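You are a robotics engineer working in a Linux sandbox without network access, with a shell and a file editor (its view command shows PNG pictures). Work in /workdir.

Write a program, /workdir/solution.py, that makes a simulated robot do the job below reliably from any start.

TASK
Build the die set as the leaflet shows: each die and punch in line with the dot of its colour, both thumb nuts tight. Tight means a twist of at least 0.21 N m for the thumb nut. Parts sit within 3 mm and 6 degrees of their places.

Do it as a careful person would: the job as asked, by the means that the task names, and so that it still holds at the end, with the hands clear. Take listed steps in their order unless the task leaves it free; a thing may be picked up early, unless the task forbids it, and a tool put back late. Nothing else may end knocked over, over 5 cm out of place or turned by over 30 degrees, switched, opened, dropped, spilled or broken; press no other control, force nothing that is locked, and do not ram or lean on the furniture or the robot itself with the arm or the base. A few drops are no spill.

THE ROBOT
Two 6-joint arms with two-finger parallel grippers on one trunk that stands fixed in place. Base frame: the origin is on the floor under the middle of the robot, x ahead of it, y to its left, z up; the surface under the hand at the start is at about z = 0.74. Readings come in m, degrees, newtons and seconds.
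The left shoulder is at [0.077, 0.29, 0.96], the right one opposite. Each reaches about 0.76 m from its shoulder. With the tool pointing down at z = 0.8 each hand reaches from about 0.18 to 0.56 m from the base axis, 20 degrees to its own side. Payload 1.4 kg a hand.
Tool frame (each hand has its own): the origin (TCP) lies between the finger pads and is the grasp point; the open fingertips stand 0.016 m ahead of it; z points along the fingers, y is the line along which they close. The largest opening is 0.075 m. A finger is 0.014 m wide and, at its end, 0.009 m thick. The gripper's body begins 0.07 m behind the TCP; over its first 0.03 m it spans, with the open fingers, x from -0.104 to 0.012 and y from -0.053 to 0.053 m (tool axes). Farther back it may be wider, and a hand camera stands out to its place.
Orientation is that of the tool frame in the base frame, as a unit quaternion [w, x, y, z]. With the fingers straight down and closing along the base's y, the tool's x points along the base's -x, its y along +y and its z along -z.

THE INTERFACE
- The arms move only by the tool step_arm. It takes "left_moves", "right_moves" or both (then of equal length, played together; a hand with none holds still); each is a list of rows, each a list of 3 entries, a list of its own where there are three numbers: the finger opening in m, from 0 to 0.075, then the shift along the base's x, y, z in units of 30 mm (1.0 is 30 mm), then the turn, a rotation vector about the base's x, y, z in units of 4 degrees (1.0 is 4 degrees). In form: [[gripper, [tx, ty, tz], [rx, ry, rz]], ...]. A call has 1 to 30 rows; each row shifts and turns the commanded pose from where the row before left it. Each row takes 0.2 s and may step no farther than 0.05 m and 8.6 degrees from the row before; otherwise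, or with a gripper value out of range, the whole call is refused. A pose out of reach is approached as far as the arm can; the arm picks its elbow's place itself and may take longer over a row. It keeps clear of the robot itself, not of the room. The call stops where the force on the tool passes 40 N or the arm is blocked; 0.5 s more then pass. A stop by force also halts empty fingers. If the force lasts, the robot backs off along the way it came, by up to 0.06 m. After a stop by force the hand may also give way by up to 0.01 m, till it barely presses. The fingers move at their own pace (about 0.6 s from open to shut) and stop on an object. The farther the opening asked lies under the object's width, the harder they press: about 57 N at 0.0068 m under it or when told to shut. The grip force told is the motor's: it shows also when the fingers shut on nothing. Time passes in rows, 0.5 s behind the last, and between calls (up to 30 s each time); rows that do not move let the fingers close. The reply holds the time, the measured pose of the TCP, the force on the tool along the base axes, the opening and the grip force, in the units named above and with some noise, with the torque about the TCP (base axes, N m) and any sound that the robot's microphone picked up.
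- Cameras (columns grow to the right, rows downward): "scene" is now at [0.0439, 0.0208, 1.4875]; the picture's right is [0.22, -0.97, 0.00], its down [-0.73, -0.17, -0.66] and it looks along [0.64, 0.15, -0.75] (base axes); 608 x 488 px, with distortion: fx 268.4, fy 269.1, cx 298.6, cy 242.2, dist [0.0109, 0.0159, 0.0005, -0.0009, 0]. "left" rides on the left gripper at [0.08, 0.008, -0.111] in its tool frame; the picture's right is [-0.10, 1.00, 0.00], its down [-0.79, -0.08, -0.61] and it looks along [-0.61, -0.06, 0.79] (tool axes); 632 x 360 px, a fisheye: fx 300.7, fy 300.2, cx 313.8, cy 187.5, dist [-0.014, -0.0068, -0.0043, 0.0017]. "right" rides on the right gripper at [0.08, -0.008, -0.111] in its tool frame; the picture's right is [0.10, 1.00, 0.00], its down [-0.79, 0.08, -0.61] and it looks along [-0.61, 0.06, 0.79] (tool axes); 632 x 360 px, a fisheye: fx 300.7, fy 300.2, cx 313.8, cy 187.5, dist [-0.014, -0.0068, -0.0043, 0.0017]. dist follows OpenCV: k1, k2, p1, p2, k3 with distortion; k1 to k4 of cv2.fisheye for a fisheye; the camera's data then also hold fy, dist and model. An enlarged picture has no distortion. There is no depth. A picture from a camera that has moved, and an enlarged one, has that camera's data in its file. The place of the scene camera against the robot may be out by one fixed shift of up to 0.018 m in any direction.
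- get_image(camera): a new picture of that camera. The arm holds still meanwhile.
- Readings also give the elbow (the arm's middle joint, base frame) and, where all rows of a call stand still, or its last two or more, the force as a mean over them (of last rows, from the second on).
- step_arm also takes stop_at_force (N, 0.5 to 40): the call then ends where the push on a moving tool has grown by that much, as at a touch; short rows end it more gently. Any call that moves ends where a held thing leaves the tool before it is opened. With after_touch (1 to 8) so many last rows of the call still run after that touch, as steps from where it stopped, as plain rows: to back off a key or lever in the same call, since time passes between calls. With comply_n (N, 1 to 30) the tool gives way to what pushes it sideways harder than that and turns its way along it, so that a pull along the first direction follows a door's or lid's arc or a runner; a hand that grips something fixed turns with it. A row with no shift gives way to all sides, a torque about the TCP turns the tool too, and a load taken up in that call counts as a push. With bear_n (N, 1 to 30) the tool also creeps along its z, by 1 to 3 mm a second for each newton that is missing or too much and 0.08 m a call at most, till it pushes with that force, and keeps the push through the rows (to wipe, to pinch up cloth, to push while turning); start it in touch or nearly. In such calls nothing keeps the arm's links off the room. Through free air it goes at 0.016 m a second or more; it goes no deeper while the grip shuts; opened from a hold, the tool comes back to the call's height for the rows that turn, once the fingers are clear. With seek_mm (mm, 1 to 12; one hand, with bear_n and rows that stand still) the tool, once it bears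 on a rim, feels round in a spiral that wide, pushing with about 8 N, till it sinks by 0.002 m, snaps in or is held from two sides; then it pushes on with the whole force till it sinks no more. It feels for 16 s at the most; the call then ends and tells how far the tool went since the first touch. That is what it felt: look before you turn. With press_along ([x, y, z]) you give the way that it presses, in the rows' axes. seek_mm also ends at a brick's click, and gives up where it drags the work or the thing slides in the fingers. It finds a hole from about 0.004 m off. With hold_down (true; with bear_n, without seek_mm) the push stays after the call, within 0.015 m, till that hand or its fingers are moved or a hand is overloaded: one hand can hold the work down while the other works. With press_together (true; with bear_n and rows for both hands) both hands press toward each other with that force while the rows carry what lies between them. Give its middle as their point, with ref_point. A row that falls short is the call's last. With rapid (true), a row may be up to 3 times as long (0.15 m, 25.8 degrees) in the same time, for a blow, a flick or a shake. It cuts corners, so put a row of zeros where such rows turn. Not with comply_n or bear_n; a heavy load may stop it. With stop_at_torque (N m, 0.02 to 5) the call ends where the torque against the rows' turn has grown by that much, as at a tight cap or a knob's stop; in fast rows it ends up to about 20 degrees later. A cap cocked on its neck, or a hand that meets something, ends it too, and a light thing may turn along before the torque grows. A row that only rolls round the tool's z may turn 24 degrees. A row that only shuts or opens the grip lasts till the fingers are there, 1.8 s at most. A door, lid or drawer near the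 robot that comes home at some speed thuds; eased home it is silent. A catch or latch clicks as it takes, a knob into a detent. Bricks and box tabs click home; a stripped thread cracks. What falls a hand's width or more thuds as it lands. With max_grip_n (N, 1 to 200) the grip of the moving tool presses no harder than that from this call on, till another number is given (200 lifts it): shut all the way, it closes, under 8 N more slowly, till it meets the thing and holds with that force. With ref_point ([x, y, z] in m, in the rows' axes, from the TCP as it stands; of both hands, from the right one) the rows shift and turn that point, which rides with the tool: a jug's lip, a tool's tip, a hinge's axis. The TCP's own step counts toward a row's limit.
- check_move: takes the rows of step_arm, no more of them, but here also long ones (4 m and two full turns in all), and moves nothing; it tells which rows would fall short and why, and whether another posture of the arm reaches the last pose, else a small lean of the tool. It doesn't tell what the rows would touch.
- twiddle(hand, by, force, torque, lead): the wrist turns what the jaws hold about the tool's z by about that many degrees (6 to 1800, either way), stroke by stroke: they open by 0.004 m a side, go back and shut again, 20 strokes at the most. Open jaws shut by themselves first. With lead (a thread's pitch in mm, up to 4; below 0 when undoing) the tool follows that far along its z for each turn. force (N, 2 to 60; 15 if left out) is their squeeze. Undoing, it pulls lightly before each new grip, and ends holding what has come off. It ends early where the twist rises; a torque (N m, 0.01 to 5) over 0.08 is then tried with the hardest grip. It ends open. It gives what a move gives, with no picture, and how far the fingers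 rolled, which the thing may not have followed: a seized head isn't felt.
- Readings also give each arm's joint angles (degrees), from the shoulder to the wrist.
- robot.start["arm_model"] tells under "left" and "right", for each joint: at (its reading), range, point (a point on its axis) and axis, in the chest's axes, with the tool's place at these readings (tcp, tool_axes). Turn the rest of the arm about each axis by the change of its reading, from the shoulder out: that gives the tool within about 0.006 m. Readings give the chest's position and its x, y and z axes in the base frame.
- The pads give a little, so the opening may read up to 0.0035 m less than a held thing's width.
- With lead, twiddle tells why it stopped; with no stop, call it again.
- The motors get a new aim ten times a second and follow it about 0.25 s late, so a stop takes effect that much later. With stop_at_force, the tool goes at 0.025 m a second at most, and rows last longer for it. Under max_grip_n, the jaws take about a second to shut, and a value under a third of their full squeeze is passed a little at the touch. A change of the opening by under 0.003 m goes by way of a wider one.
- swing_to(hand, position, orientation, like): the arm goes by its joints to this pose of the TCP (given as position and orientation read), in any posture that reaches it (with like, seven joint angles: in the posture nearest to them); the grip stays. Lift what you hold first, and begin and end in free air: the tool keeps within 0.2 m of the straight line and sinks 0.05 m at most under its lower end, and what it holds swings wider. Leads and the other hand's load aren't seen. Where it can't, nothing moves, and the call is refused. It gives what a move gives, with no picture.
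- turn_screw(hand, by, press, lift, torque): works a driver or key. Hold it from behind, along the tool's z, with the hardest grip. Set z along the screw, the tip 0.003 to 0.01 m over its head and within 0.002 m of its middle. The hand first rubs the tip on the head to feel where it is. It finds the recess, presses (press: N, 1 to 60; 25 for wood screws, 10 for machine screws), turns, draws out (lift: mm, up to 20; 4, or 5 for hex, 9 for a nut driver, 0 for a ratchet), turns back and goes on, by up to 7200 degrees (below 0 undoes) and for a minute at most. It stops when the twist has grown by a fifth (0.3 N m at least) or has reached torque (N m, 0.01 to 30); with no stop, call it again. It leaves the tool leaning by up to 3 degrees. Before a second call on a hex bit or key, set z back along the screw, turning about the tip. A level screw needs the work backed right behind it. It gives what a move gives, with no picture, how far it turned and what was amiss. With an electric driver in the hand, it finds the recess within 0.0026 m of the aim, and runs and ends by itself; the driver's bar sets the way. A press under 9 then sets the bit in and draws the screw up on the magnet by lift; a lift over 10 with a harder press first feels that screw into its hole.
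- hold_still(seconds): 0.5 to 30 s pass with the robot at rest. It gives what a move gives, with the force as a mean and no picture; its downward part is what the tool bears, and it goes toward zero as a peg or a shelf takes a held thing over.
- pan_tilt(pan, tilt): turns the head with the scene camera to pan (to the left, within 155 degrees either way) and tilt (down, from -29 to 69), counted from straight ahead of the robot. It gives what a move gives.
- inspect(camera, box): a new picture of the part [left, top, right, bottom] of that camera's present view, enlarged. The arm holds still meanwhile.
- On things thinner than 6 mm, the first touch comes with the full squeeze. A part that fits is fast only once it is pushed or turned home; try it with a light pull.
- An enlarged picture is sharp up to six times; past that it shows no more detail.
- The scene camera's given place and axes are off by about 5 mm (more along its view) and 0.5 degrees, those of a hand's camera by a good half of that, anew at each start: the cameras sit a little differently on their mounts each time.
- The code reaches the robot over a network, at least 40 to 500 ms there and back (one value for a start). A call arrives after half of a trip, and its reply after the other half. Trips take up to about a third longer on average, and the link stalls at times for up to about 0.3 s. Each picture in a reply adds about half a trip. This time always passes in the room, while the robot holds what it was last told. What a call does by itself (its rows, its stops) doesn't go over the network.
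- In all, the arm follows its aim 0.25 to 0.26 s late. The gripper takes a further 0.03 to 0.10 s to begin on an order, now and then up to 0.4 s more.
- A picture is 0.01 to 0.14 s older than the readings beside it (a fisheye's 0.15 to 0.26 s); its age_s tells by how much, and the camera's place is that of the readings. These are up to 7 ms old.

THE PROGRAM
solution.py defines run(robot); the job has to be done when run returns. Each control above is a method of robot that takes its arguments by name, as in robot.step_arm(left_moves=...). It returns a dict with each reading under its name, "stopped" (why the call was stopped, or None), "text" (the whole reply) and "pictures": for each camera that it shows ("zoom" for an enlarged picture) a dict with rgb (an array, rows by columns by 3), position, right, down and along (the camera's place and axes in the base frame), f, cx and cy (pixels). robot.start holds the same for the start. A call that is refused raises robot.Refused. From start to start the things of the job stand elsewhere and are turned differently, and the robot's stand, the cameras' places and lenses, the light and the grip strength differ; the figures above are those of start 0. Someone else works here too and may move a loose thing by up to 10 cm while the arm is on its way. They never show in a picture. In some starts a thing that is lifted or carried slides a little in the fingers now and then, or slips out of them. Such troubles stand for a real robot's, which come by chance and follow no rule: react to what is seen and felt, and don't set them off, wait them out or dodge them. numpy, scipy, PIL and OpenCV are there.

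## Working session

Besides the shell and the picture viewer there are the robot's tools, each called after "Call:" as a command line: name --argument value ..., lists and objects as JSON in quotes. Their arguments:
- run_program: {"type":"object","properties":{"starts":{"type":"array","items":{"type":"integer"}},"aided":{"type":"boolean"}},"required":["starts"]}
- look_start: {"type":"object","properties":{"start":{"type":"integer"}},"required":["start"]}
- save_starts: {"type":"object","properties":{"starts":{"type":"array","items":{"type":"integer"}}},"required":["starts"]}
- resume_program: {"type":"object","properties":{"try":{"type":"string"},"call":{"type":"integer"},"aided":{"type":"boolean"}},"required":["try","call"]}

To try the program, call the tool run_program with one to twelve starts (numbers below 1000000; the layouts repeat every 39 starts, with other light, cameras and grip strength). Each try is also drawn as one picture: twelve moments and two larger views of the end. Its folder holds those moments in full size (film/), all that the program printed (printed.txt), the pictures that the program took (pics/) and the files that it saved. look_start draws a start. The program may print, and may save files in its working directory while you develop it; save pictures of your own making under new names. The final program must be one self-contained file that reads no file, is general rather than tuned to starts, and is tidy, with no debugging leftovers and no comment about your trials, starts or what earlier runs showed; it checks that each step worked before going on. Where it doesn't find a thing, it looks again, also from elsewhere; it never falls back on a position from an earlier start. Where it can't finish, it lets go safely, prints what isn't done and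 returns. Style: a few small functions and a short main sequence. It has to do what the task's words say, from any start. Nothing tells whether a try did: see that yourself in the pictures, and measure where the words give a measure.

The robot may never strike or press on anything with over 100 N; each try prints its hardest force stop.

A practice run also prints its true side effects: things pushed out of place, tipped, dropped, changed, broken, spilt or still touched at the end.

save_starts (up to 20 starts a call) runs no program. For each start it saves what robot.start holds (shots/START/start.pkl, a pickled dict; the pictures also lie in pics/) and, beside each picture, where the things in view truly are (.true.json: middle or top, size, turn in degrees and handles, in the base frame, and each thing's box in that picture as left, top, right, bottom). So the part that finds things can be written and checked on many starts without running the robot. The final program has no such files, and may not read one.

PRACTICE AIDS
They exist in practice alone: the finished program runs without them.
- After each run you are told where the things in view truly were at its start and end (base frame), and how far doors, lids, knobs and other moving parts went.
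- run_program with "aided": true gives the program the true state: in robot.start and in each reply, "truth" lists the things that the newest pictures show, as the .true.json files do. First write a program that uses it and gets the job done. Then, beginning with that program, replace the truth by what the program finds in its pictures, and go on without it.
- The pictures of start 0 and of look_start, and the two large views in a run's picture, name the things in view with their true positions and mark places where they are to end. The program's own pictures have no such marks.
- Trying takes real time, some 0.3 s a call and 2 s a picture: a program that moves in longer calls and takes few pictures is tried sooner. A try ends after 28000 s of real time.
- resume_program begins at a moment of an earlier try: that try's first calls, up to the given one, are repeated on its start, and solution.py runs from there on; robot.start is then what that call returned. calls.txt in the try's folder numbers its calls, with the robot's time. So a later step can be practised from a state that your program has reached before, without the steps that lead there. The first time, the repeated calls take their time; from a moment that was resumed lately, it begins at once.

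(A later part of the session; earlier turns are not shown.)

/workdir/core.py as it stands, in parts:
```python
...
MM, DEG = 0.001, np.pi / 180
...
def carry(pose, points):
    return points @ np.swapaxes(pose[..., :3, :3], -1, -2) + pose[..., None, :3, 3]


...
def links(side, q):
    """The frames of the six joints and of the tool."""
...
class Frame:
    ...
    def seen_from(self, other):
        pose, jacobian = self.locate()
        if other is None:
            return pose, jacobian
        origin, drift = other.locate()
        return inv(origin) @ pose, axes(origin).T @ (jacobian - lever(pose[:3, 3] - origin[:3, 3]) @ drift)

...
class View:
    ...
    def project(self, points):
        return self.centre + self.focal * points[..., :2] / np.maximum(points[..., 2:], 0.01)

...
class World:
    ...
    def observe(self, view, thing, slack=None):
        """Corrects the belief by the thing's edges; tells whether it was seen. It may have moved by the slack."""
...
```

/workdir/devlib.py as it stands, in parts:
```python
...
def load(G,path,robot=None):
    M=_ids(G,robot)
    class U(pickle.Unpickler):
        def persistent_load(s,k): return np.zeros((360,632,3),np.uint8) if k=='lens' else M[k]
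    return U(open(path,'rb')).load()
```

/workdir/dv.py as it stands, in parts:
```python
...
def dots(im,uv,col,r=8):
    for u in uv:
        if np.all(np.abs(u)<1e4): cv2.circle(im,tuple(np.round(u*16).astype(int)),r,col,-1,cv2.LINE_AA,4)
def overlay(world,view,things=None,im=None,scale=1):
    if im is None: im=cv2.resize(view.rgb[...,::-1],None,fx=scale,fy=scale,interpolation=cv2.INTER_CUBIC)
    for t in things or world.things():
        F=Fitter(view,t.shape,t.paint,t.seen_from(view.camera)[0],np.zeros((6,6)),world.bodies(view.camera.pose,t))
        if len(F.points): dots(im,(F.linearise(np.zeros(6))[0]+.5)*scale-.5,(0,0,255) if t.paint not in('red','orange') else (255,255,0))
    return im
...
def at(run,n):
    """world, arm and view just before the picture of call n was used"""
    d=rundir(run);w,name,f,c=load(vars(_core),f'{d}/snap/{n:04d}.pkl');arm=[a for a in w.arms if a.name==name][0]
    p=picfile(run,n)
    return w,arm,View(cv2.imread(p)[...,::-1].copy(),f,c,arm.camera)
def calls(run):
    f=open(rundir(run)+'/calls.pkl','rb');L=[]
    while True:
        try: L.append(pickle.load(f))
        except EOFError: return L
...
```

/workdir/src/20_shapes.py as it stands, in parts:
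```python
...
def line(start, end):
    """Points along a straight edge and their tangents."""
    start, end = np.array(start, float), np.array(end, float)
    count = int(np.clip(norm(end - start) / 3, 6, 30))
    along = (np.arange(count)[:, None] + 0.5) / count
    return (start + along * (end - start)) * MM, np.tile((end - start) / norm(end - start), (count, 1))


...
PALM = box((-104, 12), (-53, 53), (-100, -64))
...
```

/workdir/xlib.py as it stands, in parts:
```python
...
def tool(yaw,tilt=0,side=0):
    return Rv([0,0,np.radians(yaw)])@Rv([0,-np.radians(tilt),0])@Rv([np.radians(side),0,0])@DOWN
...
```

```bash
cd /workdir && cat src/80* dev.py devlib.py x7.py dv.py t_plan.py t_survey.py build.py sub.py
```

```text
# ---------------------------------------------------------------- looking

def corners_of(*things):
    return np.vstack([carry(thing.pose, thing.shape.corners) for thing in things])


def scene_picture(robot, area):
    size = np.array(robot.start["pictures"]["scene"]["rgb"].shape[1::-1]) - 1
    area = np.clip(area, 0, np.tile(size, 2)).round().astype(int).tolist()
    return robot.inspect(camera="scene", box=area)["pictures"]["zoom"]


def bench_view(robot, world):
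    """A sharp view of the whole bench, taken with both arms out of the way."""
    for arm in world.arms:
        arm.park()
    lens, (depth, length), pictures = robot.start["pictures"]["scene"], world.bench_half / MM, []
    for start in np.arange(-2, 2) * length / 2:
        part = box((-depth, depth), (start - 15, start + length / 2 + 15), (0, 50)).corners
        rays = carry(inv(world.head.pose) @ world.bench, part)
        pixels = [lens["cx"], lens["cy"]] + lens["f"] * rays[:, :2] / rays[:, 2:]
        pictures.append(scene_picture(robot, np.r_[pixels.min(0), pixels.max(0)]))
    return mosaic(pictures, world.head)


def survey(robot, world):
    """Finds the bench and all that is on it; returns the dots' places by colour."""
    for arm in world.arms:
        arm.see_fingers()
        arm.park()
    robot.pan_tilt(pan=12, tilt=55)
    picture = scene_picture(robot, [0, 0, 1e4, 1e4])
    world.head.put(None, camera_pose(picture), sigmas(10, 0.5))
    overview = as_view(picture, world.head)
    world.set_bench(overview)
    world.anchor(world.leaflet, world.head)
    world.observe(overview, world.leaflet)
    view = bench_view(robot, world)
    for thing in world.kit:
        world.search(view, thing)
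    world.find_rack(view)
    return world.read_dots(view)


def look(arm, *things):
    """Corrects the belief by a picture of the things, and by whatever else it shows."""
    world, view = arm.world, arm.view(corners_of(*things))
    seen = [world.observe(view, thing) for thing in things]
    for other in world.things():
        if other not in things and other.paint in ("silver", "black", "orange") and is_flat(other):
            world.observe(view, other)
    return all(seen)


def get_bearings(arm):
    """Calibrates an arm by looking at the base and the holder from high above."""
    world = arm.world
    for thing, tilt, spin, height in ((world.base, 10, 0, 230), (world.holder, 10, 0, 200),
                                      (world.base, 0, 50, 190), (world.base, 20, -50, 190)):
        outward = thing.pose[:2, 3] - SHOULDER[:2] * [1, arm.side]
        azimuth, radius = np.arctan2(*outward[::-1]), min(norm(outward) - 30 * MM, 0.43)
        pose = (shift(*SHOULDER[:2] * [1, arm.side], BENCH_Z + height * MM) @ turn(Z, azimuth) @ shift(radius)
                @ turn(Z, spin * DEG * (radius < 0.43)) @ turn(Y, -tilt * DEG) @ DOWN)
        for back in np.arange(0, 0.2, 0.02):
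            q = arm.joints_to(shift(-back) @ pose)
            if arm.room(q[None], world.solids(None))[0] >= 25 * MM:
                break
        arm.travel(q)
        look(arm, thing)


# ---------------------------------------------------------------- picking and placing

def up(height, pose):
    return shift(z=height) @ pose


def take_turn(arm):
    for other in arm.world.arms:
        if other is not arm:
            other.park()


def pick(arm, thing, grasp):
    world, lift, width = arm.world, lift_for(thing), grip_width(thing)
    take_turn(arm)
    arm.opening = width + PICK_GAP
    arm.travel(arm.joints_to(up(HOVER, thing.pose @ grasp)))
    for height, within in ((16 * MM, 1.5 * MM), (0, 1 * MM)):
        if not look(arm, thing):
            raise Trouble(f"the {thing} is not where it was")
        arm.settle(up((arm.tool.pose - thing.pose @ grasp)[Z, 3], thing.pose @ grasp), 2 * within, 5 * MM)
        arm.slide(up(height, thing.pose @ grasp))
    look(arm, thing)
    arm.settle(thing.pose @ grasp, 1 * MM, 1 * MM, tries=3)
    arm.grip(0.0)
    if not -4.5 * MM < arm.width - width < 2.5 * MM:
        raise Trouble(f"the grip on the {thing} failed")
    thing.hand_to(arm.tool)
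    thing.loosen(thing.slack(sigmas([0.7, 2.5, 0.7], 2.5)))
    middle = [(x, 0, z) for x in ((-0.05, 0.05) if is_flat(thing) else (0,)) for z in (0, thing.shape.height)]
    thing.pin(arm.tool, middle, Y, 0.0, 0.3 * MM)
    arm.held = thing
    arm.rise(lift)
    check_hold(arm)


def check_hold(arm, view=None):
    thing = arm.held
    view = view or arm.view(corners_of(thing), 130)
    if not arm.world.observe(view, thing, thing.slack(sigmas([2.5, 0.2, 2.5], [0.5, 8, 0.5]))):
        raise Trouble(f"the {thing} is not seen in the hand")


def plan_release(arm, goal):
    """The variant of the goal pose that suits the true hold best, and the height to let go at."""
    thing = arm.held
    hold = arm.tool.seen_from(thing)[0]
    costs, heights = release_costs(arm, thing, hold[None], goal, arm.world.solids(thing))
    best = costs[0].argmin()
    if costs[0, best] == np.inf:
        raise Trouble(f"the {thing} cannot be put down as it is held")
    return goal._replace(pose=goal.pose @ symmetries(thing)[best]), heights[0, best]


def tool_for(arm, goal, height):
    return up(height, placed(goal)) @ arm.tool.seen_from(arm.held)[0]


def height_over(thing, goal):
    return (thing.pose - placed(goal))[Z, 3]


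def look_at_work(arm, goal):
    thing = arm.held
    view = arm.view(corners_of(thing, *[goal.frame] * bool(goal.frame)))
    check_hold(arm, view)
    for other in arm.world.things():
        if other is not thing and is_flat(other):
            arm.world.observe(view, other)


def thread_on(arm, goal):
    """Lowers the held thing till it is some way into its hole or onto its pin."""
    thing = arm.held
    for attempt in range(8):
        foot = thing.seen_from(arm.tool)[0][:3, 3]
        arm.settle(tool_for(arm, goal, goal.entry + 3.5 * MM), 0.5 * MM, 1.2 * MM, foot)
        look_at_work(arm, goal)
        arm.settle(tool_for(arm, goal, goal.entry + 3.5 * MM), 0.5 * MM, 1.5 * MM, foot)
        arm.slide(tool_for(arm, goal, goal.entry - 6 * MM), 4 * MM, free=False)
        look_at_work(arm, goal)
        if height_over(thing, goal) < goal.entry - 3 * MM:
            return
    raise Trouble(f"the {thing} does not go in")


def put(arm, goal):
    thing = arm.held
    goal, release = plan_release(arm, goal)
    arm.travel(arm.joints_to(tool_for(arm, goal, goal.entry + 18 * MM)))
    look_at_work(arm, goal)
    if goal.entry:
        thread_on(arm, goal)
    arm.slide(tool_for(arm, goal, release), 8 * MM, free=False)
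    arm.grip(grip_width(thing) + RELEASE_GAP)
    arm.held = None
    if goal.frame:
        thing.put(goal.frame, goal.pose, sigmas([0.4, 0.4, 0.3], [0.5, 0.5, 0.5]))
    else:
        thing.hand_to(None)
        thing.loosen(np.diag(sigmas(1.5, 2)))
    arm.rise(max(25 * MM, goal.entry - release))
    view = arm.view(corners_of(thing, *[goal.frame] * bool(goal.frame)))
    if goal.frame:
        arm.world.observe(view, goal.frame)
    if not arm.world.observe(view, thing, np.diag(sigmas([1.5, 1.5, 2 + release / MM / 2], 4))):
        raise Trouble(f"the {thing} is not where it was put")


def is_at(thing, goal):
    pose = inv(placed(goal)) @ thing.pose
    return norm(pose[:3, 3]) < 2.5 * MM and lean(pose) < 5 * DEG


def install(world, thing, goal):
    for _ in range(4):
        move = next_move(world, thing, goal)
        pick(move.arm, thing, move.grasp)
        put(move.arm, move.goal)
        if is_at(thing, goal):
            return
    raise Trouble(f"the {thing} is not in its place")


def steps(world, dots):
    """The leaflet's steps up to the nuts: each thing with its goal."""
    def goal(x, z, entry, drop):
        return Goal(world.base, shift(x * MM, 0, z * MM), entry * MM, drop * MM)

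    return ([(world.parts("die", colour)[0], goal(x, 12, 12, 7)) for colour, x in dots.items()]
            + [(thing, goal(x, 24, 104, 45)) for thing, x in zip(world.parts("spacer"), PILLARS)]
            + [(world.parts("stripper plate")[0], goal(0, 40, 88, 30))]
            + [(thing, goal(x, 48, 80, 20)) for thing, x in zip(world.parts("spring"), PILLARS)]
            + [(world.parts("punch plate")[0], goal(0, 80, 48, 6))]
            + [(world.parts("punch", colour)[0], goal(x, 39, 51, 4)) for colour, x in dots.items()]
            + [(world.parts("top plate")[0], goal(0, 100, 28, 3))])
exec(open('/workdir/devlib.py').read())
np.set_printoptions(precision=1,suppress=True,linewidth=220)
G=globals();D=type('D',(),dict(n=0,t=0,world=None,log=open('dev.log','w',buffering=1),depth=0,rob=None,last=None,truth={},cpu=0))
os.makedirs('snap',exist_ok=True)
def say(*a): print(f'{D.n:4d} {D.t:6.1f}'+' '*D.depth,*a,file=D.log)
class Rec:
    def __init__(s,robot): s.robot=robot;s.start=robot.start;s.Refused=robot.Refused
    def __getattr__(s,n):
        def f(**k):
            r=getattr(s.robot,n)(**k);D.n+=1;D.t=r.get('t',D.t)
            for a in r.get('truth',()): D.truth.setdefault(a['name'],{})[D.n]=D.truth.get(a['name'],{}).get(D.n,[])+[a]
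            if 'left_position' in r: D.last=r
            if r.get('stopped') or 'sound' in r['text'].lower() or 'heard' in r['text'].lower(): say('!!',n,r['stopped'],[l for l in r['text'].split('\n') if not l.startswith(('left','right','chest','head','t:'))])
            with open('calls.pkl','ab') as fh: pickle.dump((D.n,n,k,{a:b for a,b in r.items() if a!='pictures'}),fh)
            return r
        return f
def snap(name,obj): dump(G,obj,f'snap/{name}.pkl',D.rob,[('lens',a.lens['rgb']) for a in D.world.arms])
def wrap(owner,name,before=None,after=None):
    f=G[name] if owner is None else getattr(owner,name)
    def g(*a,**k):
        c=before(*a,**k) if before else None;D.depth+=1
        try: r=f(*a,**k)
        finally: D.depth-=1
        if after: after(c,r,*a,**k)
        return r
    G.__setitem__(name,g) if owner is None else setattr(owner,name,g)
def tw(t): return np.r_[t[:3]/MM,t[3:]/DEG]
def _view(c,v,arm,*a,**k): snap(f'{D.n:04d}',(D.world,arm.name,v.focal,v.centre))
wrap(Arm,'view',after=_view)
def _fit(c,f,w,view,thing,bodies=None,**k):
    if bodies is None and (f.pose is not None): D.fits.append(f'{f.score:.2f}')
D.fits=[]
wrap(World,'fit',after=_fit)
def _ob0(w,view,thing,*a,**k): D.fits=[];return thing.seen_from(view.camera.parent)[0]
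def _ob(c,r,w,view,thing,*a,**k):
    if not D.fits: return
    p=thing.seen_from(view.camera.parent)[0];s=''
    if view.camera.parent: s=f'sd{np.sqrt(np.diag(thing.doubt(view.camera.parent)))[:3]/MM}'
    say('see' if r else 'MISS',thing,'/'.join(D.fits),'d',tw(gap(p,c)),s,f'f{view.focal:.0f}')
wrap(World,'observe',_ob0,_ob)
wrap(World,'search',after=lambda c,r,w,v,t:say('search',t,f'{r.score:.2f}',t.pose[:3,3]/MM,f'L{lean(t.pose)/DEG:.0f}',t.parent))
def _sl(c,r,arm,pose,*a,**k): say('slide',f'{norm(c)/MM:.1f}','miss',tw(gap(pose,arm.tool.pose)),'F',D.last[arm.name+'_force'])
wrap(Arm,'slide',lambda arm,pose,*a,**k:gap(pose,arm.tool.pose)[:3],_sl)
wrap(Arm,'travel',after=lambda c,r,arm,q:say('travel',arm.name,q/DEG,'miss',(q-arm.tool.q)/DEG))
wrap(Arm,'grip',after=lambda c,r,arm,o:say('grip',f'{o/MM:.1f} -> {arm.width/MM:.1f}',D.last[arm.name+'_gripper_force']))
wrap(Arm,'see_fingers',after=lambda c,r,arm:say('fingers',r,tw(arm.world.belief.mean[arm.camera.slot])))
def _pk(arm,t,g): say('PICK',t,arm.name,f'tilt {np.degrees(np.arcsin(-g[2,0])):.0f} roll {np.degrees(np.arcsin(g[2,1])):.0f}',g[:3,3]/MM)
wrap(None,'pick',_pk,lambda c,r,arm,t,g:say('hold',tw(gap(t.seen_from(arm.tool)[0],inv(g)))))
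wrap(None,'put',lambda arm,g:(say('PUT',arm.held,g.frame,g.pose[:3,3]/MM),arm.held)[1],lambda t,r,arm,g:say('result',t,(inv(placed(g))@t.pose)[:3,3]/MM,f'L{lean(inv(placed(g))@t.pose)/DEG:.1f}'))
wrap(None,'next_move',lambda *a:_time.process_time(),lambda c,r,*a:say(f'plan cost {r.cost:.1f} {_time.process_time()-c:.1f}s'))
wrap(None,'plan_release',after=lambda c,r,arm,g:say(f'release {r[1]/MM:.1f}'))
wrap(None,'look_at_work',after=lambda c,r,arm,g:say('over',(inv(placed(g)@turn(Z,heading(inv(placed(g))@arm.held.pose)*0))@arm.held.pose)[:3,3]/MM,f'entry {g.entry/MM:.0f} L{lean(inv(placed(g))@arm.held.pose)/DEG:.1f}'))
def begin(robot):
    """a fresh world, or the one saved at the moment named in /workdir/resume.txt"""
    rob=D.rob=Rec(robot)
    if robot.start.get('t',0)>0:
        run,n=open('/workdir/resume.txt').read().split();D.n=int(n)
        D.world,state=load(G,f'/workdir/runs/{run}/snap/cp{int(n):04d}.pkl',rob)
        rob.start=dict(robot.start,pictures={'scene':dict(rgb=np.zeros((488,608,3),np.uint8),**state.pop('scene'))},)
        return rob,D.world,state
    D.world=World();D.world.arms=[Arm(rob,D.world,h) for h in SIDES]
    return rob,D.world,None
def checkpoint(**state):
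    p=D.rob.start['pictures']['scene'];say('CHECKPOINT',D.n)
    snap(f'cp{D.n:04d}',(D.world,dict(state,scene={k:p[k] for k in('f','cx','cy')})))
def guarded(f):
    def run(robot):
        try: f(robot)
        except Exception as e:
            say(traceback.format_exc());print('EXC',D.n,repr(e)[:200])
        print('cpu',round(_time.process_time()))
    return run
import pickle,io,os,time as _time,traceback,sys
def _ids(G,robot):
    M={'robot':robot,'STAND':G['STAND']}
    M.update({'S'+k:v for k,v in G['SHAPES'].items()})
    M.update({'C'+k:v for k,v in G.items() if isinstance(v,type) and v.__module__==G['World'].__module__})
    return M
def dump(G,obj,path,robot=None,extra=()):
    M={id(v):k for k,v in _ids(G,robot).items() if v is not None};M.update({id(v):k for k,v in extra})
    class P(pickle.Pickler):
        def persistent_id(s,o): return M.get(id(o))
    with open(path,'wb') as f: P(f).dump(obj)
def load(G,path,robot=None):
    M=_ids(G,robot)
    class U(pickle.Unpickler):
        def persistent_load(s,k): return np.zeros((360,632,3),np.uint8) if k=='lens' else M[k]
    return U(open(path,'rb')).load()
@guarded
def run(robot):
    rob,w,st=begin(robot)
    if st is None:
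        dots=survey(rob,w);say(dots)
        for arm in w.arms[::-1]:
            take_turn(arm);get_bearings(arm)
        st=dict(dots=dots,i=0)
    for i,(t,g) in list(enumerate(steps(w,st['dots'])))[st['i']:7]:
        checkpoint(dots=st['dots'],i=i)
        install(w,t,g)
from core import *
import pickle,time,glob,sys
np.set_printoptions(precision=3,suppress=True,linewidth=200)
def dots(im,uv,col,r=8):
    for u in uv:
        if np.all(np.abs(u)<1e4): cv2.circle(im,tuple(np.round(u*16).astype(int)),r,col,-1,cv2.LINE_AA,4)
def overlay(world,view,things=None,im=None,scale=1):
    if im is None: im=cv2.resize(view.rgb[...,::-1],None,fx=scale,fy=scale,interpolation=cv2.INTER_CUBIC)
    for t in things or world.things():
        F=Fitter(view,t.shape,t.paint,t.seen_from(view.camera)[0],np.zeros((6,6)),world.bodies(view.camera.pose,t))
        if len(F.points): dots(im,(F.linearise(np.zeros(6))[0]+.5)*scale-.5,(0,0,255) if t.paint not in('red','orange') else (255,255,0))
    return im
def offsets(world,view,t,span=3):
    """per edge: mean offset in mm (outward for rings) and held share, at the believed pose"""
    T=t.seen_from(view.camera)[0];F=Fitter(view,t.shape,t.paint,T,np.zeros((6,6)),world.bodies(view.camera.pose,t))
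    if len(F.points)<5: return {}
    P,_,N=t.shape.outline(inv(T)[:3,3]);N=N[F.visible(T,P)]
    px,n,J=F.linearise(np.zeros(6));tg,s=view.edges_near(px,n,span);o=((tg-px)*n).sum(1)
    out=np.cross(F.tangents,[0,0,1.]);flank=norm(out,axis=1)<.5;out[flank]=F.points[flank]*[1,1,0]
    for k in np.unique(N):
        m=N==k
        if np.ptp(F.tangents[m],axis=0).max()<1e-6 and not flank[m][0]: out[m]*=np.sign(out[m][0]@F.points[m][0])
    out/=norm(out,axis=1,keepdims=True)+1e-9;g=(J[:,:3]*(out@T[:3,:3].T)).sum(1)/1000
    return {int(k):(np.median((o/g)[(N==k)&(s>3)]),((N==k)&(s>3)).sum()/(N==k).sum(),np.median(np.abs(o/g-np.median((o/g)[(N==k)&(s>3)]))[(N==k)&(s>3)])) for k in np.unique(N) if ((N==k)&(s>3)).sum()>2}
def survey_log(run):
    L=pickle.load(open(run+'/log.pkl','rb'))
    Zs=[r['pictures']['zoom'] for n,k,r in L if n=='inspect' and k['camera']=='scene']
    p=[r['pictures']['scene'] for n,k,r in L if n=='get_image'][0]
    K=np.array([[p['f'],0,p['cx']],[0,p['fy'],p['cy']],[0,0,1]]);K2=K.copy();K2[1,1]=p['f']
    w=World();w.head.put(None,camera_pose(p),sigmas(10,.5))
    v0=View(cv2.undistort(p['rgb'],K,np.array(p['dist']),None,K2),p['f'],(p['cx'],p['cy']),w.head);w.set_bench(v0)
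    v=mosaic(Zs,w.head);w.anchor(w.leaflet,w.head);w.observe(v,w.leaflet)
    return w,v,v0,L
exec(open('/workdir/devlib.py').read())
import core as _core
def rundir(r): return glob.glob(f'/workdir/runs/{r}*')[0]
def at(run,n):
    """world, arm and view just before the picture of call n was used"""
    d=rundir(run);w,name,f,c=load(vars(_core),f'{d}/snap/{n:04d}.pkl');arm=[a for a in w.arms if a.name==name][0]
    p=picfile(run,n)
    return w,arm,View(cv2.imread(p)[...,::-1].copy(),f,c,arm.camera)
def calls(run):
    f=open(rundir(run)+'/calls.pkl','rb');L=[]
    while True:
        try: L.append(pickle.load(f))
        except EOFError: return L
def sheet(run,ns,out='tmp/a.png',cols=3,size=500,raw=False,after=True):
    ims=[]
    for n in ns:
        w,arm,v=at(run,n)
        if after and not raw:
            for t in sorted(w.things(),key=lambda t:t is not arm.held): w.observe(v,t)
        im=v.rgb[...,::-1].copy() if raw else overlay(w,v)
        im=cv2.resize(im,(size,size),interpolation=cv2.INTER_AREA)[::-1,::-1].copy();cv2.putText(im,str(n),(5,20),0,.6,(255,255,255),2);ims.append(im)
    while len(ims)%cols: ims.append(0*ims[0])
    cv2.imwrite(out,np.vstack([np.hstack(ims[i:i+cols]) for i in range(0,len(ims),cols)]))
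def picfile(run,n):
    ns=[c[0] for c in calls(run) if c[1]=='inspect'];P=sorted(glob.glob(rundir(run)+'/pics/*_zoom.png'),key=lambda p:int(p.split('/')[-1].split('_')[0]))
    return P[ns.index(n)+len(P)-len(ns)] if len(P)>=len(ns) else P[ns.index(n)]
from dv import *
class R:
    def __init__(s,st): s.start=st
def goals(w):
    st=dict(zip(COLOURS,STATIONS));G=[]
    def g(t,x,z,e,d): G.append((t,Goal(w.base,shift(x*MM,0,z*MM),e*MM,d*MM)))
    for c in COLOURS: g(w.parts('die',c)[0],st[c],12,12,7)
    for t,x in zip(w.parts('spacer'),PILLARS): g(t,x,24,104,45)
    g(w.parts('stripper plate')[0],0,40,88,30)
    for t,x in zip(w.parts('spring'),PILLARS): g(t,x,48,80,20)
    g(w.parts('punch plate')[0],0,80,48,6)
    for c in COLOURS: g(w.parts('punch',c)[0],st[c],39,51,4)
    g(w.parts('top plate')[0],0,100,28,3)
    for t,x in zip(w.parts('nut'),PILLARS): g(t,x,128,1,0)
    return G
for run in sys.argv[1:] or sorted(glob.glob('runs/008_*')):
    w,v,v0,L=survey_log(run)
    for t in w.kit: w.search(v,t)
    w.find_rack(v);w.arms=[Arm(R(L[0][2]),w,h) for h in SIDES];out=[];t0=time.time()
    for t,g in goals(w):
        s=t.paint[:3]+t.kind[:3]+':'
        for k in range(3):
            try: m=next_move(w,t,g)
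            except Trouble as e: s+='FAIL';break
            G=m.grasp;c,h=release_costs(m.arm,t,G[None],m.goal,w.solids(t))
            s+=f"{m.arm.name[0]}{np.degrees(np.arcsin(-G[2,0])):.0f}"+(f"/r{np.degrees(np.arcsin(G[2,1])):.0f}/s{G[0,3]*1000:.0f}" if is_flat(t) else '')+f"c{m.cost:.0f}"+(f"h{h[0,c[0].argmin()]*1000:.0f}" if h[0,c[0].argmin()] else '')+' '
            t.put(m.goal.frame,m.goal.pose,np.zeros(6))
            if m.goal is g: break
        t.put(g.frame,g.pose,np.zeros(6));out.append(s.strip())
    print(run[8:],f'{time.time()-t0:.0f}s',' | '.join(out),flush=True)
from dv import *
runs=sys.argv[1:] or sorted(glob.glob('runs/008_*'))
for run in runs:
    L=pickle.load(open(run+'/log.pkl','rb'));T=L[0][2]['truth'];t0=time.time()
    Zs=[r['pictures']['zoom'] for n,k,r in L if n=='inspect' and k['camera']=='scene']
    p=[r['pictures']['scene'] for n,k,r in L if n=='get_image'][0]
    K=np.array([[p['f'],0,p['cx']],[0,p['fy'],p['cy']],[0,0,1]]);K2=K.copy();K2[1,1]=p['f']
    w=World();w.head.put(None,camera_pose(p),sigmas(10,.5))
    w.set_bench(View(cv2.undistort(p['rgb'],K,np.array(p['dist']),None,K2),p['f'],(p['cx'],p['cy']),w.head))
    v=mosaic(Zs,w.head);w.anchor(w.leaflet,w.head);f=w.fit(v,w.leaflet);w.observe(v,w.leaflet)
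    out=[f'{f.score:.2f}']
    for t in w.kit:
        f=w.search(v,t);c=carry(t.pose,np.array([[0,0,t.shape.height/2]]))[0]
        M=[np.array(a['centre'])-c for a in T if a['name']==str(t) or t.kind=='base' and 'base' in a['name']]
        e=min(M,key=norm) if M else None
        out.append(f"{t.paint[:3]}{t.kind[:3]} {f.score:.2f}"+(f'({norm(e)*1000:.0f})' if M else '')+('' if lean(t.pose)<.05 else f' L{lean(t.pose)/DEG:.0f}'))
    w.find_rack(v)
    print(run[8:],w.bench[:2,3],round(heading(w.bench)/DEG,1),w.bench_half*2,(inv(w.bench)@w.leaflet.pose)[:2,3],w.rack.found,list(w.read_dots(v)) if w.base.found else None,f'{time.time()-t0:.1f}s\n  ',' '.join(out))
    cv2.imwrite(f'tmp/sv{run[14:]}.png',overlay(w,v))
import glob,sys
src=''.join(open(f).read() for f in sorted(glob.glob('/workdir/src/*.py'))).rstrip()+'\n'
open('/workdir/core.py','w').write(src)
if len(sys.argv)>1:
    if sys.argv[1]!='final':
        src='import os\nos.environ["OMP_NUM_THREADS"]=os.environ["OPENBLAS_NUM_THREADS"]="1"\n'+src
        for f in sys.argv[1:]: src+='\n\n'+open('/workdir/'+f).read()
    open('/workdir/solution.py','w').write(src)
def sub(f,a,b,n=1):
    import glob
    f=glob.glob(f'/workdir/src/{f}*.py')[0] if isinstance(f,int) else f
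    s=open(f).read(); assert s.count(a)>=1,(f,a); assert n is None or s.count(a)==n,(f,s.count(a),a); open(f,'w').write(s.replace(a,b))
```

```bash
cd /workdir && tail -n 95 runs/016_start3/dev.log | cut -c1-170; ls runs/016_start3 runs/016_start3/film; cat runs/016_start3/printed.txt
```

```text
  76  110.6  over [ 0.1 -0.3 14.8] entry 12 L0.2
  77  112.8  slide 8.8 miss [ 0.1 -0.7 -4.2 -0.2  0.2 -0.2] F [-2.2, -0.5, 4.2]
  78  112.8   see red die 0.80 d [ 0.  -0.  -0.  -0.  -0.   0.1] sd[0.3 0.1 0.6] f380
  78  112.8   see silver base 0.92 d [ 0.  -0.2 -0.1 -0.   0.   0.1] sd[0.2 0.1 0.4] f380
  78  112.8  over [-0.9 -0.4 10.1] entry 12 L0.3
  79  114.3  slide 5.4 miss [ 3.5 -0.2 -0.3 -0.  -1.  -0. ] F [-2.3, 0.0, -2.5]
  80  115.3  slide 3.5 miss [ 2.9 -0.2 -0.1 -0.  -0.9 -0. ] F [1.4, 0.7, -1.4]
  81  116.5  slide 2.9 miss [ 2.9 -0.2 -0.1 -0.  -0.9 -0. ] F [1.0, 1.0, -2.6]
  82  117.5  slide 2.9 miss [ 2.9 -0.2 -0.1 -0.  -0.9 -0. ] F [-0.2, 0.7, -1.1]
  83  118.5  slide 2.9 miss [ 1.7 -0.2  0.6  0.  -0.4 -0.1] F [3.8, -0.3, -1.7]
  84  118.5   see red die 0.79 d [ 0.1  0.  -0.  -0.1  0.1  0.2] sd[0.3 0.1 0.6] f380
  84  118.5   see silver base 0.90 d [ 0.7 -0.2 -0.3 -0.   0.1  0.1] sd[0.2 0.1 0.4] f380
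  84  118.5  over [ 0.3 -1.6 14.5] entry 12 L0.5
  85  119.8  slide 1.7 miss [ 1.  -0.4  1.2  0.  -0.4  0.1] F [2.9, 1.1, -1.9]
  86  120.8  slide 1.6 miss [-0.1 -0.4  0.9 -0.  -0.   0. ] F [1.9, 0.8, -1.7]
  87  122.6  slide 8.7 miss [-2.9  0.1 -4.3 -0.1  0.9 -0.3] F [-2.4, 1.7, 4.1]
  88  122.6   see red die 0.83 d [-0.  -0.  -0.  -0.  -0.   0.1] sd[0.3 0.1 0.5] f379
  88  122.6   see silver base 0.92 d [-0.   0.2  0.6 -0.   0.  -0. ] sd[0.2 0.1 0.4] f379
  88  122.6  over [-1.2  3.3 10.9] entry 12 L1.0
  89  124.2  slide 5.5 miss [-1.2 -0.   1.5 -0.1  0.4 -0.2] F [0.4, -0.7, -3.3]
  90  125.2  slide 1.9 miss [-0.9  0.1  1.2 -0.1  0.3 -0.1] F [-1.2, 1.1, -2.4]
  91  126.3  slide 1.5 miss [-0.8 -0.   1.2 -0.   0.3 -0.1] F [0.1, 0.5, -2.3]
  92  127.3  slide 1.4 miss [-0.7 -0.   0.8 -0.1  0.1 -0. ] F [-2.6, 0.5, -1.0]
  93  128.3  slide 1.1 miss [-0.5  0.1  0.2 -0.1  0.1 -0.1] F [3.3, 0.0, -2.6]
  94  128.3   see red die 0.87 d [-0.1  0.   0.1 -0.1  0.   0.1] sd[0.3 0.1 0.5] f380
  94  128.3   see silver base 0.91 d [-0.2  0.  -0.2  0.  -0.1 -0.1] sd[0.2 0.1 0.4] f380
  94  128.3  over [-0.   0.4 15. ] entry 12 L0.1
  95  130.4  slide 9.0 miss [-3.   0.2 -5.4 -0.   0.8  0. ] F [-1.4, 0.6, 4.6]
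  96  130.4   see red die 0.80 d [ 0.  -0.  -0.  -0.1 -0.   0.2] sd[0.3 0.1 0.5] f379
  96  130.4   see silver base 0.92 d [ 0.1  0.1  0.3  0.   0.  -0. ] sd[0.2 0.1 0.4] f379
  96  130.4  over [-1.2  3.4 11.6] entry 12 L0.8
  97  131.9  slide 5.0 miss [-0.9  0.4  0.5 -0.1  0.1  0. ] F [0.8, 0.4, -2.7]
  98  132.9  slide 1.1 miss [-0.8  0.2 -0.1 -0.   0.2  0.1] F [3.4, -0.2, -1.5]
  99  133.9  slide 0.9 miss [ 0.8 -0.1 -0.2 -0.1 -0.1 -0. ] F [-2.6, -0.4, 0.5]
 100  135.0  slide 0.8 miss [-0.5  0.1  0.3 -0.   0.1  0. ] F [-1.9, 0.3, -1.2]
 101  136.0  slide 0.6 miss [-0.3  0.   0.1 -0.   0.  -0. ] F [-1.2, -0.9, -1.0]
 102  136.0   see red die 0.84 d [ 0.   0.  -0.  -0.  -0.   0.1] sd[0.3 0.1 0.5] f380
 102  136.0   see silver base 0.90 d [ 0.3 -0.2 -0.2 -0.   0.   0.1] sd[0.2 0.1 0.4] f380
 102  136.0  over [-0.4  0.3 15.2] entry 12 L0.1
 103  137.9  slide 9.2 miss [-2.2 -0.1 -4.5 -0.1  0.9  0. ] F [-1.7, 0.5, 4.0]
 104  137.9   see red die 0.80 d [ 0.  -0.  -0.  -0.  -0.   0.2] sd[0.3 0.1 0.5] f379
 104  137.9   see silver base 0.92 d [-0.5 -0.1 -0.2 -0.  -0.1  0. ] sd[0.2 0.1 0.4] f379
 104  137.9  over [-1.1  1.9 10.4] entry 12 L0.9
 105  139.4  slide 5.3 miss [ 0.7  0.4  1.3  0.1  0.  -0.2] F [1.1, -0.5, -2.2]
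 106  140.4  slide 1.5 miss [-1.   0.1 -0.9  0.1  0.3  0.1] F [-0.7, -0.9, -1.3]
 107  141.5  slide 1.3 miss [-0.9  0.1  0.1 -0.1  0.3 -0.2] F [-2.4, 0.8, 0.9]
 108  142.4  slide 1.0 miss [-0.9  0.   0.  -0.   0.3 -0. ] F [-3.0, -0.2, 0.3]
 109  143.4  slide 0.9 miss [-1.   0.   0.1 -0.   0.3 -0. ] F [-2.8, 0.3, 1.0]
 110  143.4   see red die 0.84 d [ 0.   0.  -0.  -0.   0.   0.1] sd[0.3 0.1 0.5] f380
 110  143.4   see silver base 0.88 d [ 0.8 -0.5  0.2  0.1  0.1 -0. ] sd[0.2 0.1 0.4] f380
 110  143.4  over [-1.2  1.5 15.4] entry 12 L0.4
 111  144.8  slide 1.7 miss [ 1.5 -0.2  0.6 -0.1 -0.1 -0.1] F [0.1, -0.2, 1.7]
 112  145.8  slide 1.6 miss [ 1.2  0.2  0.8  0.1 -0.1 -0. ] F [-4.7, 0.6, 0.0]
 113  146.8  slide 1.4 miss [ 0.4 -0.1  0.2 -0.1 -0.  -0. ] F [-2.0, -0.3, -0.6]
 114  148.6  slide 9.3 miss [-2.3 -0.  -4.8 -0.   0.7  0. ] F [-1.8, 0.4, 4.6]
 115  148.6   see red die 0.82 d [-0.   0.  -0.  -0.  -0.   0.1] sd[0.3 0.1 0.5] f380
 115  148.6   see silver base 0.93 d [-0.1  0.1 -0.1  0.  -0.   0. ] sd[0.2 0.1 0.4] f380
 115  148.6  over [-1.   2.4 10.8] entry 12 L0.7
 116  150.1  slide 5.2 miss [ 0.4 -0.1  0.5 -0.1 -0.2  0. ] F [0.8, 0.3, -2.8]
 117  151.1  slide 0.6 miss [-0.2 -0.1 -0.1 -0.   0.   0.1] F [4.6, -0.8, -1.9]
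 118  151.1   see red die 0.84 d [-0.   0.   0.1 -0.   0.   0. ] sd[0.3 0.1 0.5] f380
 118  151.1   see silver base 0.92 d [ 0.1  0.1 -0.   0.   0.  -0. ] sd[0.2 0.1 0.4] f380
 118  151.1  over [-0.2  0.3 15.5] entry 12 L0.1
 119  153.3  slide 9.5 miss [-2.5  0.2 -5.5 -0.   0.7  0. ] F [-3.6, -0.1, 4.5]
 120  153.3   see red die 0.80 d [ 0.  -0.  -0.  -0.  -0.   0.1] sd[0.3 0.1 0.5] f380
 120  153.3   see silver base 0.91 d [-0.2  0.1  0.  -0.  -0.   0. ] sd[0.2 0.1 0.4] f380
 120  153.3  over [-0.9  2.6 11.5] entry 12 L0.7
 121  154.8  slide 4.6 miss [-0.   0.2  0.6 -0.  -0.1  0. ] F [0.4, -1.2, -3.0]
 122  154.8   see red die 0.83 d [ 0.   0.  -0.  -0.  -0.   0.1] sd[0.3 0.1 0.5] f380
 122  154.8   see silver base 0.91 d [-0.1  0.  -0.4 -0.  -0.1  0. ] sd[0.2 0.1 0.4] f380
 122  154.8  over [ 0.3 -0.1 14.6] entry 12 L0.1
 123  157.0  slide 8.6 miss [-2.5 -0.2 -4.6  0.   0.8  0. ] F [-1.0, -1.0, 4.3]
 124  157.0   see red die 0.85 d [ 0. -0. -0. -0. -0.  0.] sd[0.3 0.1 0.5] f380
 124  157.0   see silver base 0.91 d [ 0.1  0.   0.3 -0.   0.1 -0. ] sd[0.2 0.1 0.4] f380
 124  157.0  over [-1.4  2.7 10.8] entry 12 L0.9
 124  157.0 Traceback (most recent call last):
  File "solution.py", line 1567, in run
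    try: f(robot)
         ~^^^^^^^
  File "solution.py", line 1584, in run
    install(w,t,g)
    ~~~~~~~^^^^^^^
  File "solution.py", line 1480, in install
    put(move.arm, move.goal)
    ~~~^^^^^^^^^^^^^^^^^^^^^
  File "solution.py", line 1521, in g
    try: r=f(*a,**k)
           ~^^^^^^^^
  File "solution.py", line 1454, in put
    thread_on(arm, goal)
    ~~~~~~~~~^^^^^^^^^^^
  File "solution.py", line 1445, in thread_on
    raise Trouble(f"the {thing} does not go in")
<run_path>.Trouble: the red die does not go in

runs/016_start3:
calls.pkl
calls.txt
dev.log
film
film.png
pics
printed.txt
snap
solution.py

runs/016_start3/film:
00_0s.png
01_21s.png
02_35s.png
03_50s.png
04_61s.png
05_74s.png
06_92s.png
07_104s.png
08_118s.png
09_132s.png
10_149s.png
11_157s.png
EXC 124 Trouble('the red die does not go in')
cpu 22
```

```bash
cd /workdir && python3 -c "
import json,glob
for s in (0,3):
    for f in sorted(glob.glob(f'shots/{s}/pics/*scene*.true.json')):
        T=json.load(open(f))
        T=T if isinstance(T,list) else T.get('things',T)
        for a in T: 
            if s==3 or 'leaf' in a['name']: print(a)
"; cat runs/016_start3/*.txt | tail -40 | cut -c1-220 | grep -v step_arm | head -20
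```

```text
{'name': 'die set base', 'centre': [0.319, 0.273, 0.804], 'size': [0.17, 0.08, 0.128], 'yaw': -65.0, 'tilt': 0, 'foot_top_z': [0.74, 0.868], 'box': [229, 214, 289, 253]}
{'name': 'green die', 'centre': [0.279, -0.067, 0.752], 'size': [0.019, 0.019, 0.024], 'yaw': 142.0, 'tilt': 0, 'foot_top_z': [0.74, 0.764], 'box': [365, 284, 373, 292]}
{'name': 'green punch', 'centre': [0.39, -0.103, 0.777], 'size': [0.015, 0.015, 0.061], 'yaw': -100.0, 'tilt': 0, 'foot_top_z': [0.747, 0.808]}
{'name': 'red die', 'centre': [0.353, -0.056, 0.798], 'size': [0.019, 0.019, 0.024], 'yaw': -100.0, 'tilt': 0, 'foot_top_z': [0.786, 0.81], 'box': [372, 252, 380, 260]}
{'name': 'red punch', 'centre': [0.376, -0.182, 0.777], 'size': [0.015, 0.015, 0.061], 'yaw': -100.0, 'tilt': 0, 'foot_top_z': [0.747, 0.808], 'box': [421, 261, 428, 267]}
{'name': 'yellow die', 'centre': [0.333, -0.174, 0.798], 'size': [0.019, 0.019, 0.024], 'yaw': -100.0, 'tilt': 0, 'foot_top_z': [0.786, 0.81], 'box': [415, 273, 424, 281]}
{'name': 'yellow punch', 'centre': [0.396, -0.064, 0.777], 'size': [0.015, 0.015, 0.061], 'yaw': -100.0, 'tilt': 0, 'foot_top_z': [0.747, 0.808], 'box': [379, 241, 385, 246]}
{'name': 'blue die', 'centre': [0.262, -0.213, 0.752], 'size': [0.019, 0.019, 0.024], 'yaw': -152.0, 'tilt': 0, 'foot_top_z': [0.74, 0.764], 'box': [418, 308, 428, 317]}
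{'name': 'blue punch', 'centre': [0.383, -0.142, 0.777], 'size': [0.015, 0.015, 0.061], 'yaw': -100.0, 'tilt': 0, 'foot_top_z': [0.747, 0.808]}
{'name': 'black stripper plate', 'centre': [0.367, 0.618, 0.756], 'size': [0.16, 0.042, 0.008], 'yaw': -96.0, 'tilt': 0, 'foot_top_z': [0.752, 0.76], 'box': [183, 194, 193, 206]}
{'name': 'silver punch plate', 'centre': [0.442, 0.611, 0.757], 'size': [0.16, 0.042, 0.01], 'yaw': -96.0, 'tilt': 0, 'foot_top_z': [0.752, 0.762], 'box': [186, 170, 206, 189]}
{'name': 'orange top plate', 'centre': [0.258, 0.529, 0.752], 'size': [0.16, 0.042, 0.012], 'yaw': 119.0, 'tilt': 17, 'foot_top_z': [0.74, 0.764], 'box': [184, 218, 203, 233]}
{'name': 'bronze spacer', 'centre': [0.275, -0.015, 0.748], 'size': [0.022, 0.022, 0.016], 'yaw': 86.0, 'tilt': 0, 'foot_top_z': [0.74, 0.756], 'box': [345, 279, 353, 288]}
{'name': 'purple spring', 'centre': [0.284, 0.057, 0.756], 'size': [0.022, 0.022, 0.032], 'yaw': -159.0, 'tilt': 0, 'foot_top_z': [0.74, 0.772], 'box': [321, 265, 330, 276]}
{'name': 'bronze spacer', 'centre': [0.258, -0.112, 0.748], 'size': [0.022, 0.022, 0.016], 'yaw': 165.0, 'tilt': 0, 'foot_top_z': [0.74, 0.756], 'box': [378, 296, 388, 306]}
{'name': 'purple spring', 'centre': [0.344, 0.082, 0.756], 'size': [0.022, 0.022, 0.032], 'yaw': 30.0, 'tilt': 0, 'foot_top_z': [0.74, 0.772], 'box': [319, 245, 328, 256]}
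88 122.8 s inspect
94 128.4 s inspect
96 130.5 s inspect
102 136.1 s inspect
104 138.0 s inspect
110 143.5 s inspect
115 148.7 s inspect
118 151.2 s inspect
120 153.4 s inspect
122 154.9 s inspect
124 157.1 s inspect
EXC 124 Trouble('the red die does not go in')
cpu 22
```

```bash
cd /workdir && python3 -c "
import cv2
im=cv2.imread('runs/016_start3/film/11_157s.png');print(im.shape)
"; python3 - <<'E'
import sys;sys.path.insert(0,'/workdir')
from dv import *
w,arm,v=at('016',124)
T=arm.tool.pose;L=w.leaflet.pose
print('tool',T);print('leaflet',L)
print('tool in leaflet',inv(L)@T)
print(carry(inv(L)@T,PALM.corners)*1000)
print(arm.tool.q/DEG)
fr=links(arm.side,arm.tool.q+w.belief.mean[arm.tool.offset])
for f in fr: print(carry(inv(L),f[None,:3,3])*1000)
E
```

```text
(400, 640, 3)
tool [[-0.94  -0.136 -0.312  0.31 ]
 [-0.128  0.991 -0.047  0.288]
 [ 0.315 -0.005 -0.949  0.794]
 [ 0.     0.     0.     1.   ]]
leaflet [[ 1.    -0.023  0.     0.405]
 [ 0.023  1.     0.     0.219]
 [ 0.     0.     1.     0.74 ]
 [ 0.     0.     0.     1.   ]]
tool in leaflet [[-0.943 -0.114 -0.313 -0.093]
 [-0.107  0.993 -0.04   0.071]
 [ 0.315 -0.005 -0.949  0.054]
 [ 0.     0.     0.     1.   ]]
[[ 42.05   33.856 116.74 ]
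 [ 30.794  32.402  82.576]
 [ 29.964 139.163 116.24 ]
 [ 18.708 137.709  82.076]
 [-67.337  21.475 153.307]
 [-78.593  20.021 119.142]
 [-79.423 126.782 152.807]
 [-90.679 125.328 118.643]]
[  0.16   35.884 109.081  51.283  87.327   9.498]
[[-343.42    88.577  220.   ]]
[[-323.422   88.294  220.   ]]
[[-169.096   86.118  434.184]]
[[ 20.132  83.448 267.48 ]]
[[ -3.709  83.785 197.426]]
[[ -3.709  83.785 197.426]]
[[-98.669  71.501  54.516]]
```

View /workdir/runs/016_start3/film/11_157s.png

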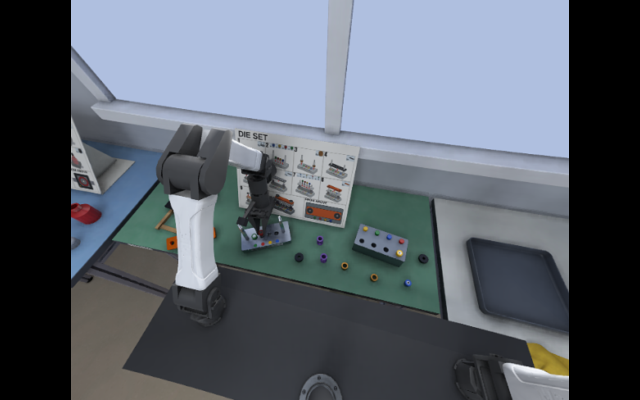

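```bash
cd /workdir && head -60 runs/016_start3/dev.log | cut -c1-150 | grep -v search; python3 - <<'E'
import sys;sys.path.insert(0,'/workdir')
from dv import *
print([ (c[0],c[2]['camera']) for c in calls('016') if c[1]=='inspect'][:20])
E
```

```text
   1    0.0 fingers True [-1.5 -1.9  5.5  0.  -0.2  0. ]
   2    3.6 travel left [-85. -10. 110.  80.  90.   0.] miss [-0.6 -0.1  0.2 -0.  -0.3 -0.4]
   3    3.6 fingers True [ 6.2  0.6 -3.4  0.2 -0.2 -0. ]
   4    7.7 travel right [-85. -10. 110.  80.  90.   0.] miss [-0.2 -0.  -0.2  0.1 -0.6 -0.3]
   6    8.9 see bench leaflet 0.99 d [ -4.2 -36.2   0.    0.    0.    0.3]  f271
  10    8.9 see None rack 0.90 d [ 0.1 -1.4  0.   0.   0.   0. ]  f1000
  10    8.9 {'green': -37.5, 'red': -12.5, 'yellow': 12.5, 'blue': 37.5}
  11   21.4 travel right [64.9 38.6 54.4 76.8 89.8 -0.2] miss [-0.4 -0.2 -0.1  0.5  0.2 -0.2]
  12   21.4 see silver base 0.80 d [ 1.9 14.  -1.8 -2.4  0.4  0.8] sd[1.2 1.1 0.8] f914
  12   21.4 see silver punch plate 0.90 d [-0.5 -0.3  1.4  0.   0.   0. ] sd[1.6 2.6 2.2] f914
  12   21.4 see black stripper plate 0.79 d [ 1.1  0.  -1.6  0.5  0.   0. ] sd[1.5 2.5 2.1] f914
  12   21.4 see orange top plate 0.70 d [ 2.4 -0.3 -4.3  1.3 -0.3  0.5] sd[1.5 2.  1.7] f914
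  13   24.8 travel right [29.  12.4 98.6 59.4 87.3  0.2] miss [ 0.7 -0.1  0.6 -0.6 -0.1  0.4]
  14   24.8 see silver holder 0.91 d [ 1.3  1.8  3.3  0.4  0.4 -0.3] sd[0.9 0.6 0.6] f716
  15   27.3 travel right [64.8 50.4 43.  87.3 87.4  0.8] miss [-0.2  0.2 -0.7  0.3  0.2 -0.1]
  16   27.3 see silver base 0.80 d [-0.3  2.6  0.3 -0.4 -0.1 -0.3] sd[0.8 1.1 0.9] f872
  17   29.0 travel right [64.4 26.4 82.9 51.1 86.9  0. ] miss [ 0.1 -0.3  0.6 -0.3  0.2 -0. ]
  18   29.0 see silver base 0.85 d [-1.6 -0.7 -0.4 -0.  -0.1  0.2] sd[1.  1.  0.7] f914
  18   29.0 see silver punch plate 0.87 d [ 0.1  0.  -0.5 -0.   0.   0. ] sd[1.4 2.5 1.9] f914
  18   29.0 see black stripper plate 0.81 d [-0.1  0.   0.1  0.  -0.1 -0. ] sd[1.4 2.4 1.8] f914
  18   29.0 see orange top plate 0.67 d [-0.1  0.1 -0.4  0.1  0.   0. ] sd[1.4 1.9 1.4] f914
  19   34.7 travel right [-85. -10. 110.  80.  90.   0.] miss [-0.2  0.3 -0.3  0.1 -0.2 -0.6]
  20   38.1 travel left [  6.2  -7.5 113.3  64.3  90.1  -0.2] miss [-0.3  0.   0.1 -0.4  0.5 -0.6]
  21   38.1 see silver base 0.97 d [-7.3  0.3 -2.4 -0.3 -2.6 -3. ] sd[1.  0.7 0.4] f766
  22   41.8 travel left [53.9 35.4 64.3 67.8 90.5  2.6] miss [-0.3  0.1 -0.8  0.5 -0.3 -0.2]
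  23   41.8 see silver holder 0.93 d [ -3.6 -14.9   3.    0.5  -0.9  -0.1] sd[0.8 0.8 0.7] f812
  24   45.8 travel left [ -2.   -3.4 118.8  61.7  90.3  45.3] miss [-0.4 -0.  -0.1  0.1  0.  -0.1]
  25   45.8 see silver base 0.92 d [ 2.8  0.7  1.1 -0.1  0.4  0.5] sd[0.6 0.4 0.4] f647
  26   49.7 travel left [  2.7 -16.1 128.7  52.7  74.  -49.3] miss [-0.1 -0.2  0.3 -0.3 -0.2 -0.3]
  27   49.7 see silver base 0.91 d [-1.6 -1.7  0.3  0.2 -0.1 -0.1] sd[0.4 0.3 0.4] f737
  27   49.7 see silver holder 0.99 d [-0.  -0.1  0.   0.  -0.   0. ] sd[0.8 1.2 0.6] f737
  27   49.7 CHECKPOINT 27
  27   49.7 plan cost 4.3 0.7s
  27   49.7 PICK green die left tilt -10 roll 0 [-0.3 -0.9 32. ]
  28   53.9  travel left [ 67.8  55.7  62.1  66.4  96.6 -38.9] miss [ 0.1  0.3 -0.3 -0.2  0.7  0.3]
  29   53.9  see green die 0.87 d [ 1.9 -0.2  1.3  0.3  0.2 -0.1] sd[0.5 0.1 1. ] f876
  29   53.9  MISS silver holder 0.00 d [0. 0. 0. 0. 0. 0.] sd[0.8 0.2 1.1] f876
  30   55.2  slide 3.5 miss [ 1.7 -0.7  0.6 -0.5 -0.2 -0. ] F [-1.1, 1.9, 0.1]
  31   56.6  slide 25.4 miss [ 0.8  0.1  0.   0.  -0.1 -0. ] F [-0.3, -1.0, 0.8]
  32   56.6  see green die 0.73 d [-2.   0.2 -0.6  0.2 -0.4  0.1] sd[0.5 0.1 0.8] f895
  32   56.6  see silver holder 0.60 d [ 1.   0.3 -1.1 -0.  -0.2 -0.3] sd[0.6 0.2 0.6] f895
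[(1, 'left'), (3, 'right'), (6, 'scene'), (7, 'scene'), (8, 'scene'), (9, 'scene'), (10, 'scene'), (12, 'right'), (14, 'right'), (16, 'right'), (18, 'right'), (21, 'left'), (23, 'left'), (25, 'left'), (27, 'left'), (29, 'left'), (32, 'left'), (34, 'left'), (38, 'left'), (40, 'left')]
```

```bash
cd /workdir && python3 - <<'E'
import sys;sys.path.insert(0,'/workdir')
from dv import *
ims=[]
for n in (12,16,21,25):
    w,arm,v=at('016',n)
    for t in (w.base,): w.observe(v,t)
    im=overlay(w,v)
    P=np.vstack([line((-2,-211,3),(-2,211,3))[0]]+[line((-2,y,3),(154,y,259))[0] for y in(-211,211)])
    dots(im,v.project(carry(w.leaflet.seen_from(v.camera)[0],P)),(0,255,255),24)
    ims.append(im[::-1,::-1])
cv2.imwrite('tmp/a.png',cv2.resize(np.vstack([np.hstack(ims[:2]),np.hstack(ims[2:])]),None,fx=.8,fy=.8,interpolation=cv2.INTER_AREA))
E
```

```text
(no output)
```

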